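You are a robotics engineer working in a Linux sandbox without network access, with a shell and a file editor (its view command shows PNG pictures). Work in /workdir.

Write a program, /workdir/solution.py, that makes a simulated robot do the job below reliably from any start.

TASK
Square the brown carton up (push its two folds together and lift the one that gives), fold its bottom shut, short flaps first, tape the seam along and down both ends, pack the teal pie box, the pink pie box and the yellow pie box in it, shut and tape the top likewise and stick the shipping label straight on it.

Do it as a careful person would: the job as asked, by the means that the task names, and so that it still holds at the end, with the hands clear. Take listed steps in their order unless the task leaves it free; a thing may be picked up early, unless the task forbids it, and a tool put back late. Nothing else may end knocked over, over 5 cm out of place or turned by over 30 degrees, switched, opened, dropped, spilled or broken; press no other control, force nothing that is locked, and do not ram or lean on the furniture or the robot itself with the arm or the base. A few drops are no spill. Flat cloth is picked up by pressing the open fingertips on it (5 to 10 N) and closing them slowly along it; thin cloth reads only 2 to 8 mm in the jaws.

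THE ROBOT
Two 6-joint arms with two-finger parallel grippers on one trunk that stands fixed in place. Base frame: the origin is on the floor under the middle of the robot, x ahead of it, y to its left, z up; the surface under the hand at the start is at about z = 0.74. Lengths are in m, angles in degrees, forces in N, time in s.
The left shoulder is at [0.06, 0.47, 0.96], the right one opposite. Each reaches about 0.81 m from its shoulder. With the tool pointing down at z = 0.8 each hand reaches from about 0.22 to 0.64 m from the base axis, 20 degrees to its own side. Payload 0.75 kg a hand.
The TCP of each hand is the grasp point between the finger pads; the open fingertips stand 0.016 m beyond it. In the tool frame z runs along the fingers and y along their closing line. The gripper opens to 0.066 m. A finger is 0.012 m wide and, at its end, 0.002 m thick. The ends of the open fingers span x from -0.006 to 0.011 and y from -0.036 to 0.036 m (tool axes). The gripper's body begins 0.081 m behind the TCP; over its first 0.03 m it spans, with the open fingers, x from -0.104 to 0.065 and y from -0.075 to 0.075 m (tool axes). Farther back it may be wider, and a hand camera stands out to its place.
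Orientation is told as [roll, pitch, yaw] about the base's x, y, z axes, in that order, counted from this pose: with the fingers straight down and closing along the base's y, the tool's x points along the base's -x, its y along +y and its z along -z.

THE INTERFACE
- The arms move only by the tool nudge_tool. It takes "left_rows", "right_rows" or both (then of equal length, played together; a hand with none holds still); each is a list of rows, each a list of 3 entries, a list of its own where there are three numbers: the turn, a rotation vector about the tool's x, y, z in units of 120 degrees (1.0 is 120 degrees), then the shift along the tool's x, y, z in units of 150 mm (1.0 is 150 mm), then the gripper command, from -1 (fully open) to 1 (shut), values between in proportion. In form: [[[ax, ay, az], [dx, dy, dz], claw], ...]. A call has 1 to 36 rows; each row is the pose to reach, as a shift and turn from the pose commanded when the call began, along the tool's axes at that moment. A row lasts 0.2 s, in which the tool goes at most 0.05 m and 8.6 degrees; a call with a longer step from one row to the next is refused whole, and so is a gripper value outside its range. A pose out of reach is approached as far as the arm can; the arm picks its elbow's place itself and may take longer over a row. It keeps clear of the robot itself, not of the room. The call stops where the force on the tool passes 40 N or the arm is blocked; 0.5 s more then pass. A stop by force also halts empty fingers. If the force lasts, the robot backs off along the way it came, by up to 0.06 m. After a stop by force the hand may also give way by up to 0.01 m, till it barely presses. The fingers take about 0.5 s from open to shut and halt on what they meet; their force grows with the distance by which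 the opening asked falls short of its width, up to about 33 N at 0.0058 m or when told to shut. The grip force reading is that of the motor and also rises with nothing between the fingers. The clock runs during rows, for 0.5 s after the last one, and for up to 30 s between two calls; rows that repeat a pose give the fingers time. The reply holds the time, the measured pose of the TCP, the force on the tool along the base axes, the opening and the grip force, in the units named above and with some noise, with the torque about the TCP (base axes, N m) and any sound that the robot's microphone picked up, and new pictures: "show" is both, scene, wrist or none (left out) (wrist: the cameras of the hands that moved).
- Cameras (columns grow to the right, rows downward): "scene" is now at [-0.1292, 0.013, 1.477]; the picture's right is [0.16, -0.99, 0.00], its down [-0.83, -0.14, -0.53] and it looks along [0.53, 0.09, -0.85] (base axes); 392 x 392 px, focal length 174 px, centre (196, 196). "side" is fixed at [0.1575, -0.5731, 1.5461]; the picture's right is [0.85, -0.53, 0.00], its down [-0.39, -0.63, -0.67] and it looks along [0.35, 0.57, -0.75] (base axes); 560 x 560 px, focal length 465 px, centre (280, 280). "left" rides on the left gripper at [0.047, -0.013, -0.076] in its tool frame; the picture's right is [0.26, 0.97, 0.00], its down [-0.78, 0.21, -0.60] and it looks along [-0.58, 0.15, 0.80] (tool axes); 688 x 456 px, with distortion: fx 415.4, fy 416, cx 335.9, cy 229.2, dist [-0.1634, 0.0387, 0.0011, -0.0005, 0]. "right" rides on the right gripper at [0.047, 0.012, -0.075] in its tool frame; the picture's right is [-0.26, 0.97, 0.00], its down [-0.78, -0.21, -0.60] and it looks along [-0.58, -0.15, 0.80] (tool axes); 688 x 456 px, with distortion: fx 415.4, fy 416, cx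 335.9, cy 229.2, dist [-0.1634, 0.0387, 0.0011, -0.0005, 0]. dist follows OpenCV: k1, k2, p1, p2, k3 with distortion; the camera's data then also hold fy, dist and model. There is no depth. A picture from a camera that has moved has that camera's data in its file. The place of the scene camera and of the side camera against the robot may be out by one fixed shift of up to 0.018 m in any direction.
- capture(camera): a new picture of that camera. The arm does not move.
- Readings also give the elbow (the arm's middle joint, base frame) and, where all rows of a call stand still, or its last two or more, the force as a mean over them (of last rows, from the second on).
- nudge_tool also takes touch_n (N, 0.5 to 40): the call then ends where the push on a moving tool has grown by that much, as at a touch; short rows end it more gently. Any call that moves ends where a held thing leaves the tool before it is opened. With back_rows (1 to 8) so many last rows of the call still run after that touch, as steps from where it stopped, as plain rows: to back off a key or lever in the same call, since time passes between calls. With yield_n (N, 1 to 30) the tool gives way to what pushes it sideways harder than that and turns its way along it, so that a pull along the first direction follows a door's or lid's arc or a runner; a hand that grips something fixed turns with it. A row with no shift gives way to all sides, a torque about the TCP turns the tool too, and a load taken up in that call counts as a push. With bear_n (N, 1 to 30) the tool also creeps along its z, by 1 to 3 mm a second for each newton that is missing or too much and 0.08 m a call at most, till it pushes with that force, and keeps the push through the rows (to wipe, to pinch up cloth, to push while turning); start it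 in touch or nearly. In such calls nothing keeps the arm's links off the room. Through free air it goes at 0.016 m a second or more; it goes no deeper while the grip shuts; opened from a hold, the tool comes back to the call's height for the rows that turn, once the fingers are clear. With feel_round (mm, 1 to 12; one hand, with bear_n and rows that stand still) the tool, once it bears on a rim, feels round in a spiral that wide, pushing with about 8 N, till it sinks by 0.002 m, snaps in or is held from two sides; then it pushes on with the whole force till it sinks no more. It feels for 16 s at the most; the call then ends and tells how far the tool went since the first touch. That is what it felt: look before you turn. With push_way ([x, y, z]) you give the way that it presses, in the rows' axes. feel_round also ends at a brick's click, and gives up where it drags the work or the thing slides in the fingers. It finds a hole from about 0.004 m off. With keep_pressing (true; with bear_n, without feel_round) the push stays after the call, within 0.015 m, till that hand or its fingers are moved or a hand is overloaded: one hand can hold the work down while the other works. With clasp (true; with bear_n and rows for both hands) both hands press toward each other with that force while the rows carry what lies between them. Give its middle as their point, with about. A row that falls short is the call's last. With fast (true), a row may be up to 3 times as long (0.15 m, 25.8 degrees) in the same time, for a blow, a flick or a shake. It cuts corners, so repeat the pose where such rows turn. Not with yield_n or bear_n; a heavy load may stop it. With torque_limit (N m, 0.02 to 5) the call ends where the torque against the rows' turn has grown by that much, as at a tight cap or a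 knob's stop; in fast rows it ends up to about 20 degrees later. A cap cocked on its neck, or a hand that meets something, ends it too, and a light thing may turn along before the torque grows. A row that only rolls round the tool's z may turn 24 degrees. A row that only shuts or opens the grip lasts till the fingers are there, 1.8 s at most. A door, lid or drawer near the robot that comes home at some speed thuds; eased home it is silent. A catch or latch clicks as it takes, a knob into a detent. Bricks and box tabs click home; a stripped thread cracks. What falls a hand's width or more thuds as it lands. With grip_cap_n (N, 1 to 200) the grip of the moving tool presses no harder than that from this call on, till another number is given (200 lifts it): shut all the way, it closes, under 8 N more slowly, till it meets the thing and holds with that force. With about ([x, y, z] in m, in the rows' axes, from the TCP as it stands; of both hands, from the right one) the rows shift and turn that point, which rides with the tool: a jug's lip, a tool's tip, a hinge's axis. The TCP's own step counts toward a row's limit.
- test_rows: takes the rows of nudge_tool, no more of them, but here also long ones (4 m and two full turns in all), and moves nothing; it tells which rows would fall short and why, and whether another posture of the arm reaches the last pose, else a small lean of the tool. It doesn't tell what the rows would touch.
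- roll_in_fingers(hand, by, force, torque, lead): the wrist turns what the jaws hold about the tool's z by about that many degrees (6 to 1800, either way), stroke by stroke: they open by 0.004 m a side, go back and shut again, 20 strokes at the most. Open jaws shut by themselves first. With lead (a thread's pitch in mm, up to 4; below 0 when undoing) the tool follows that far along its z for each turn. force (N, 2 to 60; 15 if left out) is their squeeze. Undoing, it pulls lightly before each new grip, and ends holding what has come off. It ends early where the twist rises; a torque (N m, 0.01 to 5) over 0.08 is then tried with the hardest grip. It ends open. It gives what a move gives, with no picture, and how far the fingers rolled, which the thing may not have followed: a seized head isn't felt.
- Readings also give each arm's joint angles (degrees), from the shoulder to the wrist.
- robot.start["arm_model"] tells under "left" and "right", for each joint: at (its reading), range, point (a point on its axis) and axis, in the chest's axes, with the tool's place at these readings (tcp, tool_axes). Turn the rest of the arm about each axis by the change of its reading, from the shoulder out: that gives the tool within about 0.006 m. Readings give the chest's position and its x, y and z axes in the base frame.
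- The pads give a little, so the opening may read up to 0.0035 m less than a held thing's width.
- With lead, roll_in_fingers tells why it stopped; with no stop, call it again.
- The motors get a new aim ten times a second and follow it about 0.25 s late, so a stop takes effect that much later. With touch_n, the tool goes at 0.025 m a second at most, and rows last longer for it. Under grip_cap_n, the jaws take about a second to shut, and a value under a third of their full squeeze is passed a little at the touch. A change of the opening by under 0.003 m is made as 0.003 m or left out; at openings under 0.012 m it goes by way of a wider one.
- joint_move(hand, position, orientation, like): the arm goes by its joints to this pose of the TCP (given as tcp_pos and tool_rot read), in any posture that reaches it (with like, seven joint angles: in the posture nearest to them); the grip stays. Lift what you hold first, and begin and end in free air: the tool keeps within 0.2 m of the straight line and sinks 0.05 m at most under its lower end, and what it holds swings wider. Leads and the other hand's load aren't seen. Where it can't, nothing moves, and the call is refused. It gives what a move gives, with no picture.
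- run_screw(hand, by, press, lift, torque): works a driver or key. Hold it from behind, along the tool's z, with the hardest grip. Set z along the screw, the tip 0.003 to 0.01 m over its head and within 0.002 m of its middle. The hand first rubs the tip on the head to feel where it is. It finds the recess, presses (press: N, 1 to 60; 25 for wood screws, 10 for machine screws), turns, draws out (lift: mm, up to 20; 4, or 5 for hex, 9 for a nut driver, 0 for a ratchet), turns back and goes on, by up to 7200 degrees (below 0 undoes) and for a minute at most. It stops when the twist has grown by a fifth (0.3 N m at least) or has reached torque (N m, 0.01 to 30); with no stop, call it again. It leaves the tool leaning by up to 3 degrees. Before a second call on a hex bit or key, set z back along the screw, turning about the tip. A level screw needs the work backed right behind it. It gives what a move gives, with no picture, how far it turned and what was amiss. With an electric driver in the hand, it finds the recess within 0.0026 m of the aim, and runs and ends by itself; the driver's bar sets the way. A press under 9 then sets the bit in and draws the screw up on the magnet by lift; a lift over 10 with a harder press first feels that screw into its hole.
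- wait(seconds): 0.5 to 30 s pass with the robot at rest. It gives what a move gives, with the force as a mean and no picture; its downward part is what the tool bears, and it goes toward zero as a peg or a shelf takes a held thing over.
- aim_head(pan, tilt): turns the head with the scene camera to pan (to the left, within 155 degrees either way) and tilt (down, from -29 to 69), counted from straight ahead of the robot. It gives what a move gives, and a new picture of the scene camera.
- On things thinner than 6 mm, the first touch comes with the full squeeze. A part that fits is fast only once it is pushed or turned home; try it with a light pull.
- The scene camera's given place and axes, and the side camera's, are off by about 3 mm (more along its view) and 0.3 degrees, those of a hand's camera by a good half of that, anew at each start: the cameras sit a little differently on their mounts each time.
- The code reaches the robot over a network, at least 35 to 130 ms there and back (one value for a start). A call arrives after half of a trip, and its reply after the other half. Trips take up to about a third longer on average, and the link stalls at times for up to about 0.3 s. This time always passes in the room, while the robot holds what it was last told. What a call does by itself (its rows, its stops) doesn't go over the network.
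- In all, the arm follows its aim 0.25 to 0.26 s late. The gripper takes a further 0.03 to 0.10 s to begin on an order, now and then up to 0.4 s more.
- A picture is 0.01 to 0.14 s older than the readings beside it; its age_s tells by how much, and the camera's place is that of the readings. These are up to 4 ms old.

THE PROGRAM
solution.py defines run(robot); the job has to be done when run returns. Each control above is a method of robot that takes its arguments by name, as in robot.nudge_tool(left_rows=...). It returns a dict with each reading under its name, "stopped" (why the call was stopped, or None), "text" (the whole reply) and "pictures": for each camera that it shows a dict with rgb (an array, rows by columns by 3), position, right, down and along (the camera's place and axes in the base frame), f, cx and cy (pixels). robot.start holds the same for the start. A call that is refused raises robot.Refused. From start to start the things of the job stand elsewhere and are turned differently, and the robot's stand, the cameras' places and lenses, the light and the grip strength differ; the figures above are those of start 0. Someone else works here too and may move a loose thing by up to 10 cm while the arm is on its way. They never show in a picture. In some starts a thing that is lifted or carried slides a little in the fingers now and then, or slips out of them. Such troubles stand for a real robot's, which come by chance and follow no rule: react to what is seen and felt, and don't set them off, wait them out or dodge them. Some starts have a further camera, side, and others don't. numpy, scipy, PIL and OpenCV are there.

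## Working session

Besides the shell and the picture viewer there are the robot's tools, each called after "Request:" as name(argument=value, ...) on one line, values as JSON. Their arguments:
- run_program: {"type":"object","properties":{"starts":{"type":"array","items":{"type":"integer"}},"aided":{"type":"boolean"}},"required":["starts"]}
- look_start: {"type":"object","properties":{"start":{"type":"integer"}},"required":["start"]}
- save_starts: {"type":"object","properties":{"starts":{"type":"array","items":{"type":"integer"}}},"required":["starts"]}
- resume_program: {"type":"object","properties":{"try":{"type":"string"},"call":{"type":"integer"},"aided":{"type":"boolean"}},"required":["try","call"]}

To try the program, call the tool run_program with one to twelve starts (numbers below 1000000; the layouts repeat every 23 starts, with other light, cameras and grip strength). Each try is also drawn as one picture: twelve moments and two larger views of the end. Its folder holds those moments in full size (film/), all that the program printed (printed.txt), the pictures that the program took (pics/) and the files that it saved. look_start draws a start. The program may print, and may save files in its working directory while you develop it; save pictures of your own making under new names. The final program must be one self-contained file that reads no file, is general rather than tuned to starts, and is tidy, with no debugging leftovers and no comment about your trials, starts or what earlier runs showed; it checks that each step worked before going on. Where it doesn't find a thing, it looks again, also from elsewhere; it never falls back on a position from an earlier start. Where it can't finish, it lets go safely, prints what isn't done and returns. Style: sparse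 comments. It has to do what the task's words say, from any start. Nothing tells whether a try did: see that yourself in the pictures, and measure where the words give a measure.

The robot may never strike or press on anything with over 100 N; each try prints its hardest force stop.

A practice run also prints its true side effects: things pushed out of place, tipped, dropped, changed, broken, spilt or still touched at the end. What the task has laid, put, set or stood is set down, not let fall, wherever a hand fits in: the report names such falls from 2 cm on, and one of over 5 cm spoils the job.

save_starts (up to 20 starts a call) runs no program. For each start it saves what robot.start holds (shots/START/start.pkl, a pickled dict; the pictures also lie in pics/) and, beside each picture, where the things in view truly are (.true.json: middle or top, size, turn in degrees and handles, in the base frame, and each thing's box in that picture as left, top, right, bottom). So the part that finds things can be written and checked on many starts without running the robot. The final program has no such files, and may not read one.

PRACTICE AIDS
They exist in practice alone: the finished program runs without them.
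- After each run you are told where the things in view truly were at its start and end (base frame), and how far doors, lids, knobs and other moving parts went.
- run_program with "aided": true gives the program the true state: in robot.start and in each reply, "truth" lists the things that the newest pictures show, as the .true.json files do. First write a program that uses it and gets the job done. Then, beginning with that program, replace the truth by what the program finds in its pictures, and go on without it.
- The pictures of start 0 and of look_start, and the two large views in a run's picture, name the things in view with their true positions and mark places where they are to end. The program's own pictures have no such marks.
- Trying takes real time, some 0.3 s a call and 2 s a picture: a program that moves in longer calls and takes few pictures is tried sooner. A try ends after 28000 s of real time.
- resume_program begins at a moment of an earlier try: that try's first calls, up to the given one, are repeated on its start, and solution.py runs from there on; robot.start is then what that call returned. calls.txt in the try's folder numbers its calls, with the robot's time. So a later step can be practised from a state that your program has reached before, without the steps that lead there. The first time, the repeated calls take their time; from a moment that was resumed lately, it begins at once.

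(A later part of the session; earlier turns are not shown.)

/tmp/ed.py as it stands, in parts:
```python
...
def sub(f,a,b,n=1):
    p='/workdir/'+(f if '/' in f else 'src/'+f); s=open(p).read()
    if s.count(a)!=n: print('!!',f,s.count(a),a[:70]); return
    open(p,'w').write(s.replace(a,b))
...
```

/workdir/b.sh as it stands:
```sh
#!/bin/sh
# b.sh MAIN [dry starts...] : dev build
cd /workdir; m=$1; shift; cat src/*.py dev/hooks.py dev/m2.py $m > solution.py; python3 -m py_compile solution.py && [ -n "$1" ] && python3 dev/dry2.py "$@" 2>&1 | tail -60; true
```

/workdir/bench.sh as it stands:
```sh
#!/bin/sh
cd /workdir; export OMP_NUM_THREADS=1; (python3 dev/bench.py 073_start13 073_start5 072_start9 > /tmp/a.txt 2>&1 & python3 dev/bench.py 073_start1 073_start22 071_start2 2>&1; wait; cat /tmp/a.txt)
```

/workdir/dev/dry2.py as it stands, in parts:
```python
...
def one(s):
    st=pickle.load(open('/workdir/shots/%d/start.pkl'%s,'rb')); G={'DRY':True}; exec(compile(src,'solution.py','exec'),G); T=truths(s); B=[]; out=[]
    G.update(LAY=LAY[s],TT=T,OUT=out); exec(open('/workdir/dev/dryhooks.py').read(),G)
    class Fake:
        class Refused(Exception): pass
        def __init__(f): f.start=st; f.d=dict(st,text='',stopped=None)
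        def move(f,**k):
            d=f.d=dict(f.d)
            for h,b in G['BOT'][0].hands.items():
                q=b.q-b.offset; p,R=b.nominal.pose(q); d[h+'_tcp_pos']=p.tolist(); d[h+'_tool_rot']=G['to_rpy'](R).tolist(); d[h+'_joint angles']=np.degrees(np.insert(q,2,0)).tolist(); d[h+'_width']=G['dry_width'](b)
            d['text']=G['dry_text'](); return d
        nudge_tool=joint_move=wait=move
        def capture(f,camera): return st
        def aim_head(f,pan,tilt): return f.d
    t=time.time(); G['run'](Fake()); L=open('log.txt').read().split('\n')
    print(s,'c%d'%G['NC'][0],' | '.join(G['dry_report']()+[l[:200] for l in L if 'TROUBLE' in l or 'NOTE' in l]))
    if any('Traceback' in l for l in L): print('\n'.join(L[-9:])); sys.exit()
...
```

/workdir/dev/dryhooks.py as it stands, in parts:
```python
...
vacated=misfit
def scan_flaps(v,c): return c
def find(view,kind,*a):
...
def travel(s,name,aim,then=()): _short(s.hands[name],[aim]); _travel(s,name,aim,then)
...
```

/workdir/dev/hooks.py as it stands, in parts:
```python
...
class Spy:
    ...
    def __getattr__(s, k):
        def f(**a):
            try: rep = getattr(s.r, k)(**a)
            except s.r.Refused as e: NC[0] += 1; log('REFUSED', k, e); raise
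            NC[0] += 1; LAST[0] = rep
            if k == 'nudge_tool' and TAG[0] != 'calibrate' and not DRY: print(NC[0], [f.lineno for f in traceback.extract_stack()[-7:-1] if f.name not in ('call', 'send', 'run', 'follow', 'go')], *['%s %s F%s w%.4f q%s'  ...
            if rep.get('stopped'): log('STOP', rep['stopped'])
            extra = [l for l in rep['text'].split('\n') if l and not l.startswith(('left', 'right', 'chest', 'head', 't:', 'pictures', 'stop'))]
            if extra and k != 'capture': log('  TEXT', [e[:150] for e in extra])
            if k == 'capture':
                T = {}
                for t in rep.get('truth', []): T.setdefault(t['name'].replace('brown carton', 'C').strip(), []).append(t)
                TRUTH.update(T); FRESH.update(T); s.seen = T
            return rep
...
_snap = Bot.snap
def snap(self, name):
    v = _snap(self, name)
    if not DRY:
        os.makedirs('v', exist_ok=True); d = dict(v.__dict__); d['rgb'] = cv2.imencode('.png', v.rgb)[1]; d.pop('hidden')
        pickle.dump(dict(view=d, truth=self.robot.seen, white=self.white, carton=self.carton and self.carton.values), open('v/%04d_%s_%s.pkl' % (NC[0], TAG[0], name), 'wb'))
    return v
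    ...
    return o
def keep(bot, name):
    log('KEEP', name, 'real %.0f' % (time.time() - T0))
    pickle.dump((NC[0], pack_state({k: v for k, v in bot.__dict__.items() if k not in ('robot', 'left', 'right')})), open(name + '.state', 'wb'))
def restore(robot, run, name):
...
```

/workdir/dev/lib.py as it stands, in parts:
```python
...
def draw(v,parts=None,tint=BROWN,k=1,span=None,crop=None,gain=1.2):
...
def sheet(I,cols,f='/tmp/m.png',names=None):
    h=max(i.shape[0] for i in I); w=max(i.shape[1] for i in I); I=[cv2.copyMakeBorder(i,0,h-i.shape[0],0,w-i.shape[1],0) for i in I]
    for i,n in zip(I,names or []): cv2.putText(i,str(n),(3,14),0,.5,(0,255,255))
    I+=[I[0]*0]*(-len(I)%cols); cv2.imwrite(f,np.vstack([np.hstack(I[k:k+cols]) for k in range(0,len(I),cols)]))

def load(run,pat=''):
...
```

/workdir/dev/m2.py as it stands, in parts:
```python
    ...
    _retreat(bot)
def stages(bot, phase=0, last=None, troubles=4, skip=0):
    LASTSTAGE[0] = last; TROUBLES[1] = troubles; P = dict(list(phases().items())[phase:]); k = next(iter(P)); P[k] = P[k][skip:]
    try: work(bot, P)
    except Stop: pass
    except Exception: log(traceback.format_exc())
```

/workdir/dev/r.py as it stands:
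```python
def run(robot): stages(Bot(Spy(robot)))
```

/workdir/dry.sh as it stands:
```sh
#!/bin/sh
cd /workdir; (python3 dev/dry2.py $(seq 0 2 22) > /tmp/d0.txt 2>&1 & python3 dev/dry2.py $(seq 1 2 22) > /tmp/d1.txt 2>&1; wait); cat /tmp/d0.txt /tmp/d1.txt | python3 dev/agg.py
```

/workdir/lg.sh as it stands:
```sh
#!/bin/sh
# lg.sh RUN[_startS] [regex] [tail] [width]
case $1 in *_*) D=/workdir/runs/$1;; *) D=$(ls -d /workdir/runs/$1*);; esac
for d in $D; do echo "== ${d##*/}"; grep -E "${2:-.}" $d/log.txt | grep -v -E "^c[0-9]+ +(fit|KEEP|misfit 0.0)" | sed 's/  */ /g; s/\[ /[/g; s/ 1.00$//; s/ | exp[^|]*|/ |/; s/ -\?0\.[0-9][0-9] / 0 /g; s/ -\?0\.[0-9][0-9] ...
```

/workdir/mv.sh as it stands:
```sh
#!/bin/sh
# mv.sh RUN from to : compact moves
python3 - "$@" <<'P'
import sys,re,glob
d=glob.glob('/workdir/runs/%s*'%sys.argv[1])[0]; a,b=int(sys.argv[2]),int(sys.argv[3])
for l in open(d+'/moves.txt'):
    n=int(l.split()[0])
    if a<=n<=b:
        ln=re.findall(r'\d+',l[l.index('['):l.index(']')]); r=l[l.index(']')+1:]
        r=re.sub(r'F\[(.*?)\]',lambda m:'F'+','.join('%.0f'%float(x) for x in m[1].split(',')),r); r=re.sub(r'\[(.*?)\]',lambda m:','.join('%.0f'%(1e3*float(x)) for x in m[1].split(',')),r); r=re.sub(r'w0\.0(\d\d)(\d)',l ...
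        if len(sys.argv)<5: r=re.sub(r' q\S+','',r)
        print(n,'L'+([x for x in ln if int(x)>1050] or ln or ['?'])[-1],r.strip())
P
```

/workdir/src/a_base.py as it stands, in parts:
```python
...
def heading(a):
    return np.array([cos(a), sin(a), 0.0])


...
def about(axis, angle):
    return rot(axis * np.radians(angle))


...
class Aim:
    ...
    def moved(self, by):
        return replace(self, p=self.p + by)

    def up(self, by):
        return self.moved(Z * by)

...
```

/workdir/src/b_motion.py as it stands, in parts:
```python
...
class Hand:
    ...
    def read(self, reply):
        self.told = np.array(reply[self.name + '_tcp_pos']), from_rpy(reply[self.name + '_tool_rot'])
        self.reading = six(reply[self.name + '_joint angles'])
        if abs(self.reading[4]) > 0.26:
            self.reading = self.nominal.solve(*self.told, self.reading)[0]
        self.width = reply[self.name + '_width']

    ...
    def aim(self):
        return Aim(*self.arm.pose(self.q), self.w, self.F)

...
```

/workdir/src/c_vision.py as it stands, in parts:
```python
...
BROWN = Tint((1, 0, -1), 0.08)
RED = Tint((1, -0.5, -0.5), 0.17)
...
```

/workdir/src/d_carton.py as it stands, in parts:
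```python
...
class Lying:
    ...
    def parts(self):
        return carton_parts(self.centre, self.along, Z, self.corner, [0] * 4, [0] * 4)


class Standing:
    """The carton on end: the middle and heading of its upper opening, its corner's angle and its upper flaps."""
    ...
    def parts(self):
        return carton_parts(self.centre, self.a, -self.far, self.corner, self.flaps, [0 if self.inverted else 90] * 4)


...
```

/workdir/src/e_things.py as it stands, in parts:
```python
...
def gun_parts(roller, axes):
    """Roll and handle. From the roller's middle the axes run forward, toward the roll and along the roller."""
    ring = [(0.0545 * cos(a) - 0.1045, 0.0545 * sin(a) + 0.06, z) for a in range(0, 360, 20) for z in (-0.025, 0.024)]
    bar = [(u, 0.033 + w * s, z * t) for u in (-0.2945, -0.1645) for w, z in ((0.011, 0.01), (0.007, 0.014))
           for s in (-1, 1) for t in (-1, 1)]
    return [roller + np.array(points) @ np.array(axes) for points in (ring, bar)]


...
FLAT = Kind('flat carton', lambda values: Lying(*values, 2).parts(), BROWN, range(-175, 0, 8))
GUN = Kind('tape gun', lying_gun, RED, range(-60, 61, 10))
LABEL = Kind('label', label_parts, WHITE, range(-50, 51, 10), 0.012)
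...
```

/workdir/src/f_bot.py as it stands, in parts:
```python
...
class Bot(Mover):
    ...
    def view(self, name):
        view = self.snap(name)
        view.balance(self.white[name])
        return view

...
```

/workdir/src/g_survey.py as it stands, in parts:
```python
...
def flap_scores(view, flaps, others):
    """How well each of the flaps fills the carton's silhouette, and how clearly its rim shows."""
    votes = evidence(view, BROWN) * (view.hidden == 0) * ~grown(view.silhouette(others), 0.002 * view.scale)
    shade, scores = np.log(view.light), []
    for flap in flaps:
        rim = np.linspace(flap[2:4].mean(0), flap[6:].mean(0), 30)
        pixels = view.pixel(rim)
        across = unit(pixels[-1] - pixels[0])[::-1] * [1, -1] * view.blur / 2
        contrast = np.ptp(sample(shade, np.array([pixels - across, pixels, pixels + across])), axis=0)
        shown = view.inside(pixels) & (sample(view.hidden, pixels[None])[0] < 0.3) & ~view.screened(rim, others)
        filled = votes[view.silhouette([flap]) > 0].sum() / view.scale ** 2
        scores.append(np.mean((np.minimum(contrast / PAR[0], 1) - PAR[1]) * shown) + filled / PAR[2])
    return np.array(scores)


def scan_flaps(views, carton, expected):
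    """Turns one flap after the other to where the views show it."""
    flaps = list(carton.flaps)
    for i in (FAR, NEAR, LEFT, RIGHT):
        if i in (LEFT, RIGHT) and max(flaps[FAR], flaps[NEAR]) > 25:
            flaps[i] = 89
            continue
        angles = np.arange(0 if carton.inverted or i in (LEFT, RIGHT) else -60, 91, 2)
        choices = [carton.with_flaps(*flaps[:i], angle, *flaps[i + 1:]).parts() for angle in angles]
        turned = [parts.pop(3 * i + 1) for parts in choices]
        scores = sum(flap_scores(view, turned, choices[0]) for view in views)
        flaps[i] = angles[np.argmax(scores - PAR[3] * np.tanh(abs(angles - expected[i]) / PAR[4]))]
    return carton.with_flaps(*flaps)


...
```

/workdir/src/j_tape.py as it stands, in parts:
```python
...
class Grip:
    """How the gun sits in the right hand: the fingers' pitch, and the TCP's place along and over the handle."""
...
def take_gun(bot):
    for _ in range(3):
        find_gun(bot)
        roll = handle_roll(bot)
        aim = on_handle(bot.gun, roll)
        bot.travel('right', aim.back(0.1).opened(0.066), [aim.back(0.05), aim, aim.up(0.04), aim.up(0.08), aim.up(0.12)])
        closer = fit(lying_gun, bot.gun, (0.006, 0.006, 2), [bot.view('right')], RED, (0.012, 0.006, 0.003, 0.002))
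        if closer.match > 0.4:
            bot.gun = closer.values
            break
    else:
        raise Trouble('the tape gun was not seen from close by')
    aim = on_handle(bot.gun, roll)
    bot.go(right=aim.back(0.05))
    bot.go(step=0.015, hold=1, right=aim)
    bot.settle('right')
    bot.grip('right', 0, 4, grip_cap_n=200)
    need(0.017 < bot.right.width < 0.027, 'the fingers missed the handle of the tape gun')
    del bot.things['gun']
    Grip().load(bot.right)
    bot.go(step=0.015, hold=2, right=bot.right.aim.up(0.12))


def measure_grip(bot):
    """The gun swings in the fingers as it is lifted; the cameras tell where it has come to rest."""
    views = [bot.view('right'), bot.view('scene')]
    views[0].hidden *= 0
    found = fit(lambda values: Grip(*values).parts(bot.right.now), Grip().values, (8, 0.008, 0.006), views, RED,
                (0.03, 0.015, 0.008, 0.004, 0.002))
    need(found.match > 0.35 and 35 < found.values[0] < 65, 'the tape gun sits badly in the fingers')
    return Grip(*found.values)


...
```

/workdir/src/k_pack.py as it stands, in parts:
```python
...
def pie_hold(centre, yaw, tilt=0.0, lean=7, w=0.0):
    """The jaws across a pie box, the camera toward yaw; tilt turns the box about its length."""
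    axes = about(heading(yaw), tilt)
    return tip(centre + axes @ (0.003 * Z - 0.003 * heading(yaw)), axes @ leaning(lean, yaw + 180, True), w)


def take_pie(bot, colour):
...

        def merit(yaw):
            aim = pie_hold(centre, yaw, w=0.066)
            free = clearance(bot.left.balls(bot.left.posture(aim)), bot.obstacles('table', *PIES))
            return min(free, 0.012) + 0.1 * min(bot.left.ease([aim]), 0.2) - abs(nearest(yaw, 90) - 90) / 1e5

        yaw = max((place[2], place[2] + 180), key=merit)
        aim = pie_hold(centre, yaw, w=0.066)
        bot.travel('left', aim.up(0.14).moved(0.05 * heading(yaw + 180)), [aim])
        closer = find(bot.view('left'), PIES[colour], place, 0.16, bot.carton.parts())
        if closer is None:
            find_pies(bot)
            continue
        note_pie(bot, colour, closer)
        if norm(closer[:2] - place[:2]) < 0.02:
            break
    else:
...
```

```bash
cd /workdir && cat > /tmp/e.py <<'EOF'
exec(open('/workdir/dev/ed.py').read())
sub('g_survey.py',"(np.minimum(contrast / PAR[0], 1) - PAR[1]) * shown) + filled / PAR[2]","(np.minimum(contrast / 0.3, 1) - 0.4) * shown) + filled / 0.004")
sub('g_survey.py',"PAR[3] * np.tanh(abs(angles - expected[i]) / PAR[4])","0.5 * np.tanh(abs(angles - expected[i]) / 30)")
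sub('e_things.py',"""    bar = [(u, 0.033 + w * s, z * t) for u in (-0.2945, -0.1645) for w, z in ((0.011, 0.01), (0.007, 0.014))
           for s in (-1, 1) for t in (-1, 1)]""","""    bar = [(u, 0.033 + w * s, z * t) for w, z in ((0.0114, 0.007), (0.009, 0.0118), (0.004, 0.014))
           for u in (-0.2945, -0.1645) for s in (-1, 1) for t in (-1, 1)]""")
sub('e_things.py',"lying_gun, RED,","lying_gun, BROWN,")
sub('j_tape.py',"[bot.view('right')], RED, (0.012, 0.006, 0.003, 0.002))","[bot.view('right')], BROWN, (0.012, 0.006, 0.003))")
sub('j_tape.py',"35 < found.values[0] < 65","22 < found.values[0] < 66")
sub('k_pack.py',"bot.travel('left', aim.up(0.14).moved(0.05 * heading(yaw + 180)), [aim])","bot.travel('left', pie_hold(centre + 0.12 * Z + 0.04 * heading(yaw), yaw, lean=-8, w=0.066), [aim])")
sub('dev/dryhooks.py',"def scan_flaps(v,c): return c","def scan_flaps(v,c,e): return c\nimport os\nif os.environ.get('PITCH'):\n    def measure_grip(bot): return Grip(float(os.environ['PITCH']))")
sub('dev/hooks.py',"                TRUTH.update(T);","""                al=getattr(BOTS[0],'align',None)
                for t in sum(T.values(),[]) if al else []:
                    if 'centre' in t: t['centre']=about(Z,al[1])@(t['centre']-al[0])+al[2]
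                    if 'yaw' in t: t['yaw']+=al[1]
                TRUTH.update(T);""")
sub('dev/hooks.py',"def snap(self, name):\n","BOTS = [None]\ndef snap(self, name):\n    BOTS[0] = self\n")
sub('dev/hooks.py',"def keep(bot, name):\n","def keep(bot, name):\n    if name == 'calibrate' and 'C' in TRUTH: t = TRUTH['C'][0]; bot.align = np.r_[t['centre'][:2], 0], bot.carton.yaw - t['yaw'], np.r_[bot.carton.values[:2], 0]\n")
EOF
python3 /tmp/e.py; export OMP_NUM_THREADS=1; ./b.sh dev/r.py; for p in 24 30 64; do PITCH=$p python3 dev/dry2.py 22 | grep -o -E "(T/)?(run_tape|shut_and_|return_gu)[^|]*\|" | grep -v 'b ' | tr '\n' ' '; echo; done; ./dry.sh | grep -E "pie|label|lab|TROU"
```

```text
run_tape:1774 rshort 40 | 
The carton is packed, taped and labelled.
The carton is packed, taped and labelled.
The carton is packed, taped and labelled.
The carton is packed, taped and labelled.
The carton is packed, taped and labelled.
The carton is packed, taped and labelled.
The carton is packed, taped and labelled.
The carton is packed, taped and labelled.
The carton is packed, taped and labelled.
The carton is packed, taped and labelled.
The carton is packed, taped and labelled.
The carton is packed, taped and labelled.
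The carton is packed, taped and labelled.
The carton is packed, taped and labelled.
The carton is packed, taped and labelled.
The carton is packed, taped and labelled.
The carton is packed, taped and labelled.
The carton is packed, taped and labelled.
The carton is packed, taped and labelled.
The carton is packed, taped and labelled.
The carton is packed, taped and labelled.
The carton is packed, taped and labelled.
The carton is packed, taped and labelled.
push_fold:1372 l:pie n1 19:-1
take_pie:1938 l:feeder n2 15:-1 12:1
take_pie:1940 l:pie n23 0:-16 2:-16 4:-16 6:-16
pack_pie:1962 lshort n1 19:3
pack_pie:1964 llim2 n1 19:71
pack_pie:1966 llim2 n1 19:48
pack_pie:1969 llim2 n1 19:48
pack_pie:1971 lshort n1 19:3
pack_pie:1971 llim2 n1 19:79
T/stick_lab:2020 l:carton n1 4:-1
stick_lab:2021 llim2 n1 4:2
stick_lab:2024 llim2 n1 4:-68
stick_lab:2026 l:feeder n23 0:-2 2:-2 4:-2 6:-2
stick_lab:2026 llim2 n1 4:-68
stick_lab:2027 llim2 n1 4:-51
stick_lab:2036 rshort n23 0:2 2:2 4:2 6:2
```

```bash
cd /workdir && sed -i 's#cat /tmp/d0.txt /tmp/d1.txt |#cat /tmp/d0.txt /tmp/d1.txt | grep -v "^The carton" |#' dry.sh && sed -i 's/troubles=4/troubles=3/' dev/m2.py && ./b.sh dev/r.py
```

```text
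(no output)
```

Request:
run_program(starts=[3,6,7,8], aided=true)

```text
start 3: the program ran to its end; ended at 936 s after 562 calls; force stops 0; side effects: order pumpkin on the floor; order carton back top is still touched; order carton front top is still touched; order pumpkin was dropped, not set down; picture: runs/074_start3/film.png
truly, at the start (base frame, m): brown carton middle [0.476, -0.087, 0.742], turned -95.0 degrees; pie box middle [0.41, 0.128, 0.762], turned -12.0 degrees; brown carton inside top [0.432, -0.083, 0.818], turned -95.0 degrees; pie box middle [0.426, 0.206, 0.762], turned -12.0 degrees; pie box middle [0.443, 0.284, 0.762], turned -12.0 degrees; shipping label middle [0.652, 0.129, 0.815], turned -71.0 degrees; brown carton left bottom flap middle [0.394, -0.05, 0.748], turned to 0.0 degrees (shut 90.0, open 0.0); brown carton front bottom flap middle [0.388, -0.08, 0.742], turned to 0.0 degrees (shut 90.0, open 0.0); brown carton left wall middle [0.479, -0.057, 0.748], turned to 2.0 degrees (shut 90.0, open 0.0); brown carton back bottom flap middle [0.375, -0.229, 0.751], turned to 0.0 degrees (shut 90.0, open 0.0); brown carton right bottom flap middle [0.377, -0.259, 0.744], turned to -0.0 degrees (shut 90.0, open 0.0); brown carton back wall middle [0.464, -0.236, 0.751], turned to 178.0 degrees (shut 90.0, open 0.0); brown carton left top flap middle [0.563, -0.064, 0.748], turned to 0.0 degrees (shut 90.0, open 0.0); brown carton front top flap middle [0.565, -0.094, 0.742], turned to 0.0 degrees (shut 90.0, open 0.0); order tray middle [0.426, 0.206, 0.745], turned -102.0 degrees; brown carton right wall middle [0.461, -0.266, 0.744], turned to 2.0 degrees (shut 90.0, open 0.0)
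truly, at the end (base frame, m): brown carton middle [0.359, -0.173, 0.792], turned 150.0 degrees; pie box middle [0.44, -0.132, 0.765], turned -120.0 degrees; shipping label middle [0.652, 0.129, 0.815], turned -71.0 degrees; brown carton right top flap middle [0.337, -0.069, 0.839], turned to 89.7 degrees (shut 90.0, open 0.0); brown carton back top flap middle [0.412, -0.07, 0.844], turned to 89.2 degrees (shut 90.0, open 0.0); brown carton front top flap middle [0.378, -0.14, 0.843], turned to 89.9 degrees (shut 90.0, open 0.0); brown carton right wall middle [0.303, -0.051, 0.792], turned to 87.4 degrees (shut 90.0, open 0.0); brown carton back wall middle [0.431, -0.037, 0.792], turned to 92.6 degrees (shut 90.0, open 0.0); brown carton left top flap middle [0.454, -0.141, 0.839], turned to 89.7 degrees (shut 90.0, open 0.0); red tape gun middle [0.513, -0.526, 0.775], turned -8.0 degrees; brown carton front bottom flap middle [0.378, -0.14, 0.742], turned to 90.0 degrees (shut 90.0, open 0.0); tool tray middle [0.549, -0.496, 0.745], turned -100.0 degrees; brown carton left bottom flap middle [0.454, -0.141, 0.745], turned to 89.7 degrees (shut 90.0, open 0.0); brown carton left wall middle [0.487, -0.159, 0.792], turned to 87.4 degrees (shut 90.0, open 0.0); order tray middle [0.427, 0.206, 0.745], turned -102.0 degrees; label feeder middle [0.676, 0.137, 0.777], turned -71.0 degrees
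truly, parts that move: brown carton left bottom flap turns from 90 (shut) to 0 (open) degrees: 0 at the start, -0.3 to 122.8 on the way, 89.7 at the end; brown carton front bottom flap turns from 90 (shut) to 0 (open) degrees: 0 at the start, -0.5 to 90.3 on the way, 90 at the end; brown carton left wall turns from 90 (shut) to 0 (open) degrees: 2 at the start, 2 to 124.7 on the way, 87.4 at the end; brown carton back bottom flap turns from 90 (shut) to 0 (open) degrees: 0 at the start, -1.6 to 90.3 on the way, 90 at the end; brown carton right bottom flap turns from 90 (shut) to 0 (open) degrees: -0 at the start, -0 to 107.5 on the way, 89.7 at the end; brown carton back wall turns from 90 (shut) to 0 (open) degrees: 178 at the start, 55.3 to 178 on the way, 92.6 at the end; brown carton left top flap turns from 90 (shut) to 0 (open) degrees: 0 at the start, 0 to 126.1 on the way, 89.7 at the end; brown carton front top flap turns from 90 (shut) to 0 (open) degrees: 0 at the start, -50.5 to 90.3 on the way, 89.9 at the end
Trouble: the carton was not recognised.
Trouble: the fingers missed the yellow pie box.
Trouble: a move was stopped: stopped in row 10 (right hand): the held thing left the tool; the commanded pose is now the measured one.

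start 6: the program ran to its end; ended at 1028 s after 611 calls; force stops 1, the hardest at 40 N; side effects: none; picture: runs/074_start6/film.png
truly, at the start (base frame, m): brown carton middle [0.451, -0.12, 0.742], turned -81.0 degrees; pie box middle [0.379, 0.225, 0.762], turned -95.0 degrees; brown carton inside top [0.407, -0.127, 0.818], turned -81.0 degrees; pie box middle [0.459, 0.218, 0.762], turned -95.0 degrees; pie box middle [0.538, 0.211, 0.762], turned -95.0 degrees; shipping label middle [0.663, 0.181, 0.815], turned -102.0 degrees; brown carton left bottom flap middle [0.363, -0.103, 0.748], turned to 0.0 degrees (shut 90.0, open 0.0); brown carton front bottom flap middle [0.364, -0.134, 0.742], turned to 0.0 degrees (shut 90.0, open 0.0); brown carton left wall middle [0.447, -0.09, 0.748], turned to 2.0 degrees (shut 90.0, open 0.0); brown carton left top flap middle [0.53, -0.077, 0.748], turned to 0.0 degrees (shut 90.0, open 0.0); brown carton back bottom flap middle [0.387, -0.282, 0.751], turned to 0.0 degrees (shut 90.0, open 0.0); brown carton front top flap middle [0.539, -0.106, 0.742], turned to 0.0 degrees (shut 90.0, open 0.0); brown carton back wall middle [0.475, -0.268, 0.751], turned to 178.0 degrees (shut 90.0, open 0.0); brown carton right bottom flap middle [0.396, -0.311, 0.744], turned to -0.0 degrees (shut 90.0, open 0.0); brown carton right wall middle [0.48, -0.298, 0.744], turned to 2.0 degrees (shut 90.0, open 0.0); brown carton back top flap middle [0.563, -0.254, 0.751], turned to 0.0 degrees (shut 90.0, open 0.0)
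truly, at the end (base frame, m): brown carton middle [0.354, -0.187, 0.792], turned 149.0 degrees; pie box middle [0.444, -0.148, 0.765], turned -120.0 degrees; pie box middle [0.333, -0.085, 0.765], turned -120.0 degrees; pie box middle [0.386, -0.121, 0.762], turned -121.0 degrees; shipping label middle [0.663, 0.181, 0.815], turned -102.0 degrees; brown carton right top flap middle [0.331, -0.083, 0.84], turned to 88.3 degrees (shut 90.0, open 0.0); brown carton back top flap middle [0.416, -0.069, 0.876], turned to 31.9 degrees (shut 90.0, open 0.0); brown carton right wall middle [0.298, -0.065, 0.792], turned to 87.4 degrees (shut 90.0, open 0.0); brown carton front top flap middle [0.351, -0.192, 0.881], turned to -7.7 degrees (shut 90.0, open 0.0); brown carton back wall middle [0.426, -0.052, 0.792], turned to 92.6 degrees (shut 90.0, open 0.0); brown carton right bottom flap middle [0.331, -0.083, 0.745], turned to 89.7 degrees (shut 90.0, open 0.0); brown carton left top flap middle [0.449, -0.156, 0.845], turned to 80.9 degrees (shut 90.0, open 0.0); brown carton back bottom flap middle [0.407, -0.085, 0.742], turned to 90.0 degrees (shut 90.0, open 0.0); brown carton left wall middle [0.482, -0.174, 0.792], turned to 87.4 degrees (shut 90.0, open 0.0); brown carton left bottom flap middle [0.448, -0.156, 0.745], turned to 89.7 degrees (shut 90.0, open 0.0); order tray middle [0.459, 0.218, 0.745], turned 175.0 degrees
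truly, parts that move: brown carton left bottom flap turns from 90 (shut) to 0 (open) degrees: 0 at the start, 0 to 133.3 on the way, 89.7 at the end; brown carton front bottom flap turns from 90 (shut) to 0 (open) degrees: 0 at the start, -0.5 to 90.3 on the way, 90 at the end; brown carton left wall turns from 90 (shut) to 0 (open) degrees: 2 at the start, 2 to 126.2 on the way, 87.4 at the end; brown carton left top flap turns from 90 (shut) to 0 (open) degrees: 0 at the start, 0 to 124.6 on the way, 80.9 at the end; brown carton back bottom flap turns from 90 (shut) to 0 (open) degrees: 0 at the start, -1.6 to 90.3 on the way, 90 at the end; brown carton front top flap turns from 90 (shut) to 0 (open) degrees: 0 at the start, -49.7 to 2.2 on the way, -7.7 at the end; brown carton back wall turns from 90 (shut) to 0 (open) degrees: 178 at the start, 53.8 to 178 on the way, 92.6 at the end; brown carton right bottom flap turns from 90 (shut) to 0 (open) degrees: -0 at the start, -0 to 108.6 on the way, 89.7 at the end
Trouble: a move was stopped: stopped in row 5 (right hand): the held thing left the tool; the commanded pose is now the measured one.
Trouble: a move was stopped: stopped in row 3 (left hand): the force on the tool passed its limit at 40 N (the readings are from after the stop); the commanded pose is now the measured one.
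Trouble: the carton has been moved.

start 7: the program ran to its end; ended at 682 s after 415 calls; force stops 0; side effects: none; picture: runs/074_start7/film.png
truly, at the start (base frame, m): brown carton middle [0.441, -0.059, 0.742], turned -82.0 degrees; pie box middle [0.406, 0.134, 0.762], turned -4.0 degrees; brown carton inside top [0.397, -0.065, 0.818], turned -82.0 degrees; pie box middle [0.412, 0.213, 0.762], turned -4.0 degrees; pie box middle [0.418, 0.293, 0.762], turned -4.0 degrees; shipping label middle [0.645, 0.194, 0.815], turned -70.0 degrees; order tray middle [0.412, 0.213, 0.745], turned -94.0 degrees; brown carton left bottom flap middle [0.353, -0.041, 0.748], turned to 0.0 degrees (shut 90.0, open 0.0); brown carton front bottom flap middle [0.353, -0.072, 0.742], turned to 0.0 degrees (shut 90.0, open 0.0); brown carton left wall middle [0.437, -0.029, 0.748], turned to 2.0 degrees (shut 90.0, open 0.0); brown carton left top flap middle [0.521, -0.017, 0.748], turned to 0.0 degrees (shut 90.0, open 0.0); brown carton back bottom flap middle [0.375, -0.22, 0.751], turned to 0.0 degrees (shut 90.0, open 0.0); brown carton front top flap middle [0.529, -0.046, 0.742], turned to 0.0 degrees (shut 90.0, open 0.0); brown carton back wall middle [0.463, -0.208, 0.751], turned to 178.0 degrees (shut 90.0, open 0.0); brown carton right bottom flap middle [0.383, -0.249, 0.744], turned to -0.0 degrees (shut 90.0, open 0.0); brown carton right wall middle [0.467, -0.238, 0.744], turned to 2.0 degrees (shut 90.0, open 0.0)
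truly, at the end (base frame, m): brown carton middle [0.345, -0.117, 0.792], turned 179.0 degrees; pie box middle [0.387, -0.044, 0.765], turned -90.0 degrees; brown carton inside top [0.346, -0.04, 0.748], turned 179.0 degrees; pie box middle [0.412, 0.213, 0.762], turned -4.0 degrees; pie box middle [0.418, 0.293, 0.762], turned -4.0 degrees; shipping label middle [0.645, 0.194, 0.815], turned -70.0 degrees; brown carton front top flap middle [0.344, -0.144, 0.87], turned to -45.5 degrees (shut 90.0, open 0.0); brown carton right top flap middle [0.236, -0.039, 0.877], turned to -0.0 degrees (shut 90.0, open 0.0); brown carton back top flap middle [0.34, 0.036, 0.881], turned to 0.1 degrees (shut 90.0, open 0.0); brown carton left top flap middle [0.449, -0.042, 0.877], turned to 0.0 degrees (shut 90.0, open 0.0); brown carton right wall middle [0.236, -0.039, 0.792], turned to 87.4 degrees (shut 90.0, open 0.0); brown carton back wall middle [0.34, 0.037, 0.792], turned to 92.6 degrees (shut 90.0, open 0.0); order tray middle [0.412, 0.213, 0.745], turned -94.0 degrees; brown carton left wall middle [0.449, -0.042, 0.792], turned to 87.4 degrees (shut 90.0, open 0.0); brown carton front bottom flap middle [0.345, -0.079, 0.742], turned to 90.1 degrees (shut 90.0, open 0.0); brown carton right bottom flap middle [0.274, -0.038, 0.746], turned to 89.8 degrees (shut 90.0, open 0.0)
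truly, parts that move: brown carton left bottom flap turns from 90 (shut) to 0 (open) degrees: 0 at the start, 0 to 122.9 on the way, 89.8 at the end; brown carton front bottom flap turns from 90 (shut) to 0 (open) degrees: 0 at the start, -0.6 to 90.3 on the way, 90.1 at the end; brown carton left wall turns from 90 (shut) to 0 (open) degrees: 2 at the start, 2 to 125.6 on the way, 87.4 at the end; brown carton left top flap turns from 90 (shut) to 0 (open) degrees: 0 at the start, 0 to 0 on the way, 0 at the end; brown carton back bottom flap turns from 90 (shut) to 0 (open) degrees: 0 at the start, -1.6 to 90.3 on the way, 90.1 at the end; brown carton front top flap turns from 90 (shut) to 0 (open) degrees: 0 at the start, -50.4 to 2.5 on the way, -45.5 at the end; brown carton back wall turns from 90 (shut) to 0 (open) degrees: 178 at the start, 54.4 to 178 on the way, 92.6 at the end; brown carton right bottom flap turns from 90 (shut) to 0 (open) degrees: -0 at the start, -0 to 105.9 on the way, 89.8 at the end
Trouble: the carton was not recognised.
Trouble: the carton was not recognised.
Trouble: the carton was not recognised.

start 8: the program ran to its end; ended at 153 s after 104 calls; force stops 3, the hardest at 45 N; side effects: order carton back is still touched; picture: runs/074_start8/film.png
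truly, at the start (base frame, m): brown carton middle [0.363, -0.083, 0.742], turned -91.0 degrees; pie box middle [0.367, 0.152, 0.762], turned -21.0 degrees; brown carton inside top [0.319, -0.083, 0.818], turned -91.0 degrees; pie box middle [0.395, 0.227, 0.762], turned -21.0 degrees; pie box middle [0.424, 0.301, 0.762], turned -21.0 degrees; shipping label middle [0.597, 0.147, 0.815], turned -99.0 degrees; brown carton left bottom flap middle [0.279, -0.052, 0.748], turned to 0.0 degrees (shut 90.0, open 0.0); brown carton front bottom flap middle [0.275, -0.082, 0.742], turned to 0.0 degrees (shut 90.0, open 0.0); brown carton left wall middle [0.364, -0.053, 0.748], turned to 2.0 degrees (shut 90.0, open 0.0); order tray middle [0.395, 0.227, 0.745], turned -111.0 degrees; brown carton left top flap middle [0.449, -0.054, 0.748], turned to 0.0 degrees (shut 90.0, open 0.0); brown carton back bottom flap middle [0.273, -0.232, 0.751], turned to 0.0 degrees (shut 90.0, open 0.0); brown carton front top flap middle [0.452, -0.084, 0.742], turned to 0.0 degrees (shut 90.0, open 0.0); brown carton back wall middle [0.362, -0.233, 0.751], turned to 178.0 degrees (shut 90.0, open 0.0); brown carton right bottom flap middle [0.277, -0.262, 0.744], turned to -0.0 degrees (shut 90.0, open 0.0); brown carton right wall middle [0.362, -0.263, 0.744], turned to 2.0 degrees (shut 90.0, open 0.0)
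truly, at the end (base frame, m): brown carton middle [0.366, -0.085, 0.744], turned -90.0 degrees; pie box middle [0.367, 0.152, 0.762], turned -21.0 degrees; brown carton inside top [0.321, -0.087, 0.82], turned -90.0 degrees; pie box middle [0.395, 0.227, 0.762], turned -21.0 degrees; pie box middle [0.424, 0.301, 0.762], turned -21.0 degrees; shipping label middle [0.597, 0.147, 0.815], turned -99.0 degrees; brown carton back wall middle [0.366, -0.235, 0.75], turned to 178.0 degrees (shut 90.0, open 0.0); brown carton right wall middle [0.366, -0.265, 0.743], turned to 2.0 degrees (shut 90.0, open 0.0); brown carton left wall middle [0.366, -0.055, 0.751], turned to 2.0 degrees (shut 90.0, open 0.0); brown carton right bottom flap middle [0.281, -0.265, 0.743], turned to 0.0 degrees (shut 90.0, open 0.0); brown carton back bottom flap middle [0.277, -0.235, 0.75], turned to 0.0 degrees (shut 90.0, open 0.0); brown carton right top flap middle [0.451, -0.265, 0.743], turned to 0.0 degrees (shut 90.0, open 0.0); brown carton back top flap middle [0.455, -0.235, 0.75], turned to 0.0 degrees (shut 90.0, open 0.0); brown carton left bottom flap middle [0.281, -0.055, 0.751], turned to 0.0 degrees (shut 90.0, open 0.0); brown carton left top flap middle [0.451, -0.055, 0.751], turned to 0.0 degrees (shut 90.0, open 0.0); brown carton front bottom flap middle [0.277, -0.085, 0.744], turned to 0.0 degrees (shut 90.0, open 0.0)
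truly, parts that move: brown carton left bottom flap turns from 90 (shut) to 0 (open) degrees: 0 at the start, 0 to 0 on the way, 0 at the end; brown carton front bottom flap turns from 90 (shut) to 0 (open) degrees: 0 at the start, 0 to 0 on the way, 0 at the end; brown carton left wall turns from 90 (shut) to 0 (open) degrees: 2 at the start, 2 to 2 on the way, 2 at the end; brown carton left top flap turns from 90 (shut) to 0 (open) degrees: 0 at the start, 0 to 0 on the way, 0 at the end; brown carton back bottom flap turns from 90 (shut) to 0 (open) degrees: 0 at the start, 0 to 0 on the way, 0 at the end; brown carton front top flap turns from 90 (shut) to 0 (open) degrees: 0 at the start, 0 to 0 on the way, -0 at the end; brown carton back wall turns from 90 (shut) to 0 (open) degrees: 178 at the start, 178 to 178 on the way, 178 at the end; brown carton right bottom flap turns from 90 (shut) to 0 (open) degrees: -0 at the start, -0 to -0 on the way, 0 at the end
Trouble: a move was stopped: stopped in row 5 (right hand): the force on the tool passed its limit at 44 N (the readings are from after the stop); the commanded pose is now the measured one.
Trouble: a move was stopped: stopped in row 5 (right hand): the force on the tool passed its limit at 45 N (the readings are from after the stop); the commanded pose is now the measured one.
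Trouble: a move was stopped: stopped in row 5 (right hand): the force on the tool passed its limit at 45 N (the readings are from after the stop); the commanded pose is now the measured one.
```

```bash
cd /workdir; ./lg.sh 074_start8 'look|TROUBLE|touch' 4 130; ./mv.sh 074_start8 58 66 q; ./lg.sh 074_start3 'look (pack|ready|top|open|bring_to_work2|shut_tape2)|TROUBLE|vacated|find (yel|pink|teal)|FIT r|STOP|thud' 40 150 | tail -32
```

```text
== 074_start8
c77 look square_up s0.95 | got 366 -85 -90 2 | true 367 -83 -90 2
c82 TROUBLE square_up a move was stopped: row 5 (right hand): the force on the tool passed its limit at 45 N (the reading [1401, 1
c97 look square_up s0.95 | got 367 -86 -90 2 | true 368 -84 -90 2
c102 TROUBLE square_up a move was stopped: row 5 (right hand): the force on the tool passed its limit at 45 N (the reading [1401, 
58 L1294 l 356,-4,840 F-5,7,1 w0 q59,39,74,-4,52,1
59 L1294 r 355,-256,839 F1,1,2 w0 q36,9,127,1,30,-4
61 L1296 l 358,-9,780 F-5,6,2 w0 q59,46,74,-4,46,1 r 358,-254,781 F1,1,2 w0 q36,19,128,1,19,-5
62 L1001 l 359,-10,768 F-0,3,-1 w0 q59,47,74,-4,44,1 r 359,-255,770 F-2,-2,0 w0 q36,21,128,1,16,-4
65 L2059 l 359,-10,768 F2,-2,-0 w12 q59,47,74,-4,44,1
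66 L2059 l 353,2,812 F7,-11,-5 w12 q59,41,78,-3,48,1
c249 FIT r [0.6817 -0.5663 -8.5636] sd [0.001 0.001 0.1379] m0.80 n 51 0.0s
c258 FIT rs [51.5902 -0.1829 -0.0037] sd [0.5 0.0012 0.0006] m0.57 n 67 0.1s
c323 find teal pie box 409 118 168 m0.60 | err 2 -6 -0.01
c323 find pink pie box 426 202 168 m0.84 | err 4 -1 -0.45
c323 find yellow pie box 443 283 167 m0.45 | err 4 2 -1
c339 look open_for_packing s0.70 | got 346 -44 0 93 2 0 2 0 | true 346 -44 0 93 1 0 1 -0
c360 look open_for_packing s0.69 | got 345 -40 0 92 -48 2 2 0 | true 346 -43 0 93 -46 0 1 -0
c363 look pack_pies s0.54,0.45,0.53,0.53,0.45,0.53,0.20,0.17,0.44,-0.06,0.01,0.44,0.56,-0.16,-0.17 | got 345 -41 0 91 -45 0 3 0 | true 346 -43 0 93 -4
c365 find teal pie box 409 124 168 m0.97 | err 3 -1 -0.42
c387 look pack_pies s0.38,0.36,0.25,0.36,0.00,-0.04,-0.25,-0.43,-0.43,-0.43 | got 344 -41 0 92 -48 0 2 2 | true 345 -43 0 93 -46 0 1 -0
c389 find pink pie box 425 203 168 m0.93 | err 3 -0 -0.39
c407 look pack_pies s0.29,0.19,0.29,0.30,0.19,0.29,-0.06,-0.31,-0.50,-0.69,-0.51 | got 344 -41 0 92 -48 0 2 2 | true 345 -43 0 93 -46 0 1 -0
c407 TROUBLE pack_pies the carton was not recognised [1977, 1950, 2188, 1243]
c414 look pack_pies s0.48,0.48,0.12,0.31,0.48,-0.16,-0.62,-0.73,-0.40 | got 344 -41 0 92 -48 2 2 2 | true 345 -43 0 93 -46 0 1 -0
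c416 find yellow pie box 442 282 168 m0.40 | err 4 1 -0.20
c419 look pack_pies s0.31,0.20,0.31,0.31,0.20,0.31,-0.03,-0.29,-0.49,-0.68,-0.48 | got 332 -41 0 100 -47 0 0 2 | true 345 -43 0 93 -46 0 1 -0
c421 find yellow pie box 442 281 168 m0.98 | err 3 0 -0.37
c430 TROUBLE pack_pies the fingers missed the yellow pie box [1977, 1951, 1941]
c440 look pack_pies s0.49,0.49,0.11,0.49,-0.14,-0.64,-0.67,-0.65 | got 345 -41 0 92 -48 0 2 0 | true 345 -43 0 93 -46 0 1 -0
c442 find yellow pie box 416 205 170 m0.84 | err 3 0 -0.35
c445 look pack_pies s0.33,0.21,0.31,0.32,0.21,0.31,-0.05,-0.27,-0.49,-0.74,-0.75 | got 332 -41 0 101 -47 0 0 2 | true 345 -43 0 93 -46 0 1 -0
c447 find yellow pie box 416 205 170 m0.90 | err 3 0 -0.32
c462 TEXT ['heard: thud, thud']
c466 look ready_top s0.50,0.50,0.17,0.49,-0.12,-0.57,-0.64,-0.65 | got 342 -40 0 92 -48 2 2 0 | true 343 -42 0 93 -46 0 1 -0
c486 look ready_top s0.51,0.51,0.51,0.21,0.51,-0.09,-0.23,-0.22 | got 340 -41 0 93 -4 0 0 2 | true 342 -42 0 93 -4 1 1 -0
c500 look ready_top s0.69 | got 394 -114 -28 93 -4 2 2 0 | true 395 -113 -28 93 -4 1 1 -0
c515 look top_shorts s0.74,0.73,0.73 | got 395 -111 151 92 0 -8 58 64 | true 394 -112 152 93 0 -8 64 64
c539 look shut_tape2 s0.81 | got 392 -110 150 93 90 -8 89 89 | true 393 -109 150 93 90 -8 90 90
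c552 look shut_tape2 s0.94 | got 393 -107 150 93 90 90 89 89 | true 394 -108 150 93 90 90 90 90
c556 FIT r [0.6887 -0.5763 -8.8268] sd [0.001 0.001 0.1401] m0.71 n 45 0.0s
c560 STOP row 10 (right hand): the held thing left the tool
c560 TROUBLE shut_tape2 a move was stopped: row 10 (right hand): the held thing left the tool[1809, 1734]
```

```bash
cd /workdir && cat > /tmp/t.py <<'EOF'
exec(open('/workdir/dev/lib.py').read())
I=[];N=[]; C=Standing(.345,-.043,0,93,-46,0,1,0,inverted=False)
for c in ('0438','0439','0440','0464','0465','0466'):
    for v in load('074_start3',c): I.append(draw(v,C.parts(),k=3 if v.name=='scene' else 1,crop=(C.centre,(420,380)))); N.append(v.file)
sheet(I,3,names=N)
EOF
python3 /tmp/t.py; ./mv.sh 074_start3 366 385 | cut -c1-40 | paste - - -; ./mv.sh 074_start3 448 464 | cut -c1-40| paste - - -
```

```text
366 L1936 l 411,114,816 F2,-2,2 w66	367 L1937 l 410,116,812 F8,-8,-3 w66	368 L1937 l 410,116,813 F3,-2,-5 w66
369 L1938 l 409,116,785 F2,-1,2 w66	370 L1939 l 408,117,781 F-6,6,2 w66	371 L1939 l 408,116,782 F-0,1,-4 w66
372 L1939 l 410,114,784 F1,-1,-5 w66	373 L471 l 411,114,784 F3,-3,0 w47	374 L1944 l 411,114,824 F0,1,-6 w47
375 L1945 l 414,119,957 F1,0,-6 w47	377 L1961 l 398,137,1016 F1,-0,-5 w47	378 L1961 l 345,59,970 F2,-3,2 w47
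379 L1962 l 386,-60,889 F-4,10,0 w47	380 L1963 l 385,-59,885 F1,-2,1 w47	381 L1964 l 382,-60,820 F-0,-1,3 w47
382 L1966 l 382,-60,799 F1,-2,2 w47	383 L471 l 382,-59,796 F-6,12,2 w57	384 L1971 l 346,59,970 F7,-9,0 w57
385 L439 r 303,-194,1082 F2,2,1 w65		
448 L1936 l 418,197,814 F2,-2,3 w66	449 L1938 l 417,196,783 F2,-0,3 w66	450 L471 l 415,197,781 F-2,1,2 w47
451 L1944 l 417,197,823 F-1,-1,-8 w47	452 L1945 l 421,200,954 F0,-0,-6 w47	454 L1961 l 403,217,1014 F0,-1,-6 w47
455 L1961 l 332,57,971 F-6,6,-1 w47	456 L1962 l 331,-52,880 F-7,13,-2 w47	457 L1964 l 330,-54,809 F-1,2,8 w49
458 L1965 l 329,-55,803 F-2,6,7 w49	459 L1966 l 329,-56,798 F-7,15,22 w49	460 L471 l 333,-57,798 F0,3,22 w58
461 L1971 l 333,60,968 F6,-9,0 w57	462 L439 l 285,108,1080 F0,-1,-4 w66	463 L439 r 293,-194,1082 F6,6,4 w65
```

View /tmp/m.png

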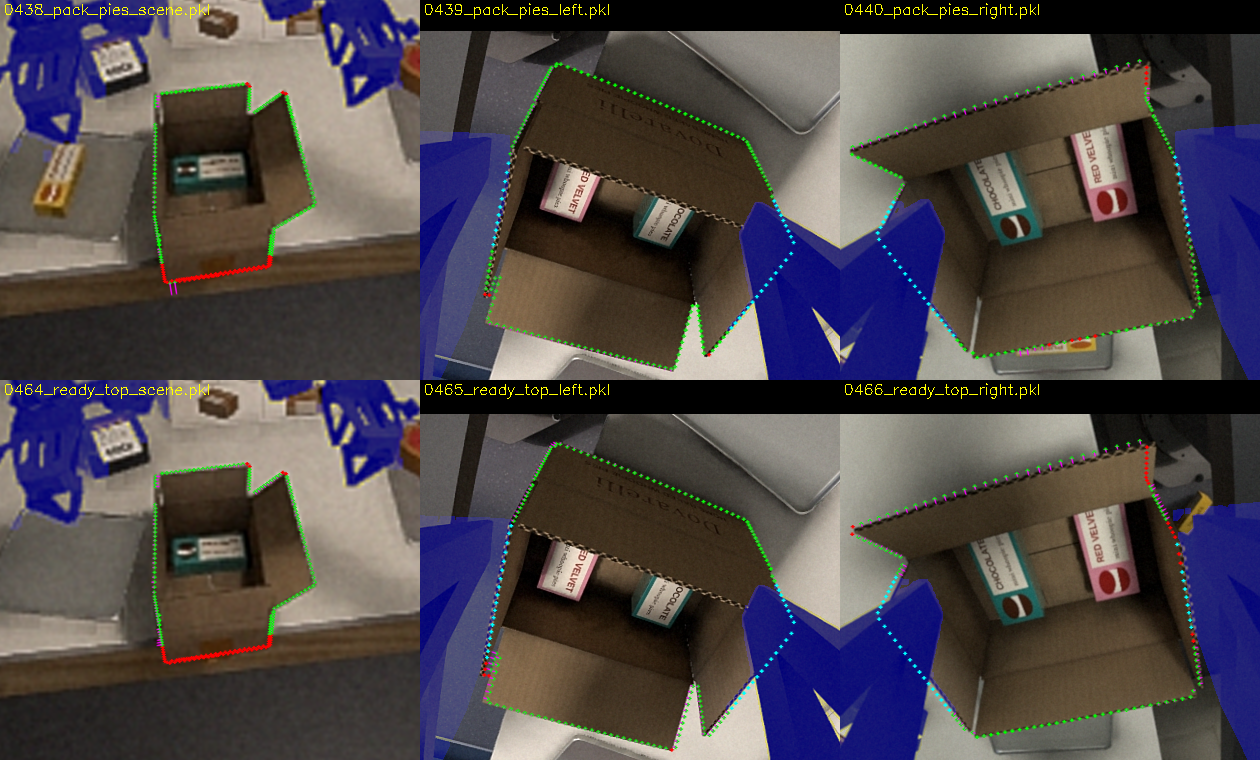

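```bash
cd /workdir && ./lg.sh 074_start6 'look (ready|top|bring_to_work2|shut_tape2)|TROUBLE|vacated|FIT r|STOP|thud|find tape' 40 130 | sed 's/sd \[[^]]*\]//'; grep -n STOP runs/074_start6/log.txt | cut -d: -f2 | cut -c2-4 | while read c; do ./mv.sh 074_start6 $((c-4)) $((c+1)); grep -E "^ *$c\b" runs/074_start6/calls.txt | cut -c1-100; done; ./lg.sh 074_start7 'vacated|FIT rs|STOP|thud' 5 100; for s in 3 6 7; do grep -h -E "heard|touch" runs/074_start$s/log.txt | sed "s/^c[0-9]* *//; s/TEXT \['heard: //; s/'\]//; s/rip/r/g; s/, //g; s/touch //; s/[{}' ]//g" | tr '\n' ' '; echo; done
```

```text
== 074_start6
c54 find tape gun 682 -572 -7 m0.64 | err 0 -3 0.18
c79 vacated 0.009
c247 find tape gun 684 -572 -7 m0.64 | err None
c249 FIT r [0.6814 -0.568 -6.6659]  m0.76 n 48 0.0s
c256 STOP row 5 (right hand): the held thing left the tool
c256 TROUBLE shut_tape a move was stopped: row 5 (right hand): the held thing left the tool[1809, 1734]
c300 find tape gun 685 -572 -5 m0.65 | err None
c302 FIT r [0.6842 -0.5702 -4.5507]  m0.63 n 39 0.0s
c316 FIT rs [33.5288 -0.1853 -0.0007]  m0.50 n 67 0.1s
c505 look ready_top s0.49,0.49,0.08,0.48,-0.46,-0.65,-0.72,-0.72 | got 375 -38 0 92 -48 0 0 2 | true 376 -39 0 93 -46 -2 0 0
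c527 look ready_top s0.49,0.49,0.50,0.15,0.49,-0.18,-0.29,-0.21 | got 376 -38 0 92 -4 0 0 0 | true 375 -38 0 93 -3 0 0 0
c540 look ready_top s0.56,0.56,0.56,-0.37,-0.61,-0.65,-0.60 | got 396 -113 -29 93 -6 2 2 0 | true 395 -112 -29 93 -4 0 0 0
c555 look top_shorts s0.65,0.65 | got 396 -111 151 93 2 -8 58 64 | true 394 -110 151 93 0 -7 63 64
c576 STOP row 3 (left hand): the force on the tool passed its limit at 40 N (the readings are from after the stop)
c576 TROUBLE shut_tape2 a move was stopped: row 3 (left hand): the force on the tool passed its limit at 40 N (the readings [1806,
c592 look shut_tape2 s-0.22,0.60,0.79,-0.47,-0.46,0.78,0.79,0.37,0.80,0.55,0.79 | got 413 -75 126 92 32 -8 89 89 | true 413 -74 12
c607 look ready_top s0.68 | got 398 -114 -30 92 -10 32 89 89 | true 396 -113 -30 93 -8 32 81 88
c609 vacated 0.034
c609 TROUBLE shut_tape2 the carton has been moved [1806, 1635, 1412, 1256]
252 L1729 r 501,-522,772 F-0,-0,-5 w45
253 L1729 r 501,-523,774 F7,2,-4 w45
254 L1729 r 498,-522,773 F-2,0,2 w45
255 L471 r 499,-521,775 F-3,1,10 w23
256 L1734 r 506,-520,848 F0,-0,0 w0
256 411.4 s nudge_tool
572 L1647 r 440,-130,882 F2,1,10 w0
573 L1648 l 330,-31,851 F-1,5,2 w9
574 L1649 l 300,-34,857 F2,-4,-8 w9
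575 L1650 r 442,-130,868 F1,-1,32 w0
576 L1652 l 296,-24,848 F-0,10,-1 w9
576 971.5 s nudge_tool
== 074_start7
c261 FIT rs [52.0865 -0.186 -0.0035] sd [0.4392 0.0009 0.0006] m0.71 n 87 0.1s
l:-1.2r:-4.7 l:1.8r:1.5 r:8.9 rr r r:-2.3 r rrrr rr rrr r r r:10.4 r snap thudthud 
l:-1.9r:-3.6 l:2.9r:2.0 r r:7.8 r r r:2.4 r rrrr rr rrr r r r:5.2 r snap 
l:0.4r:-3.6 l:2.4r:2.4 r:11.3 rr r r:2.1 r rrrr r rrr r r:11.0 r snap 
```

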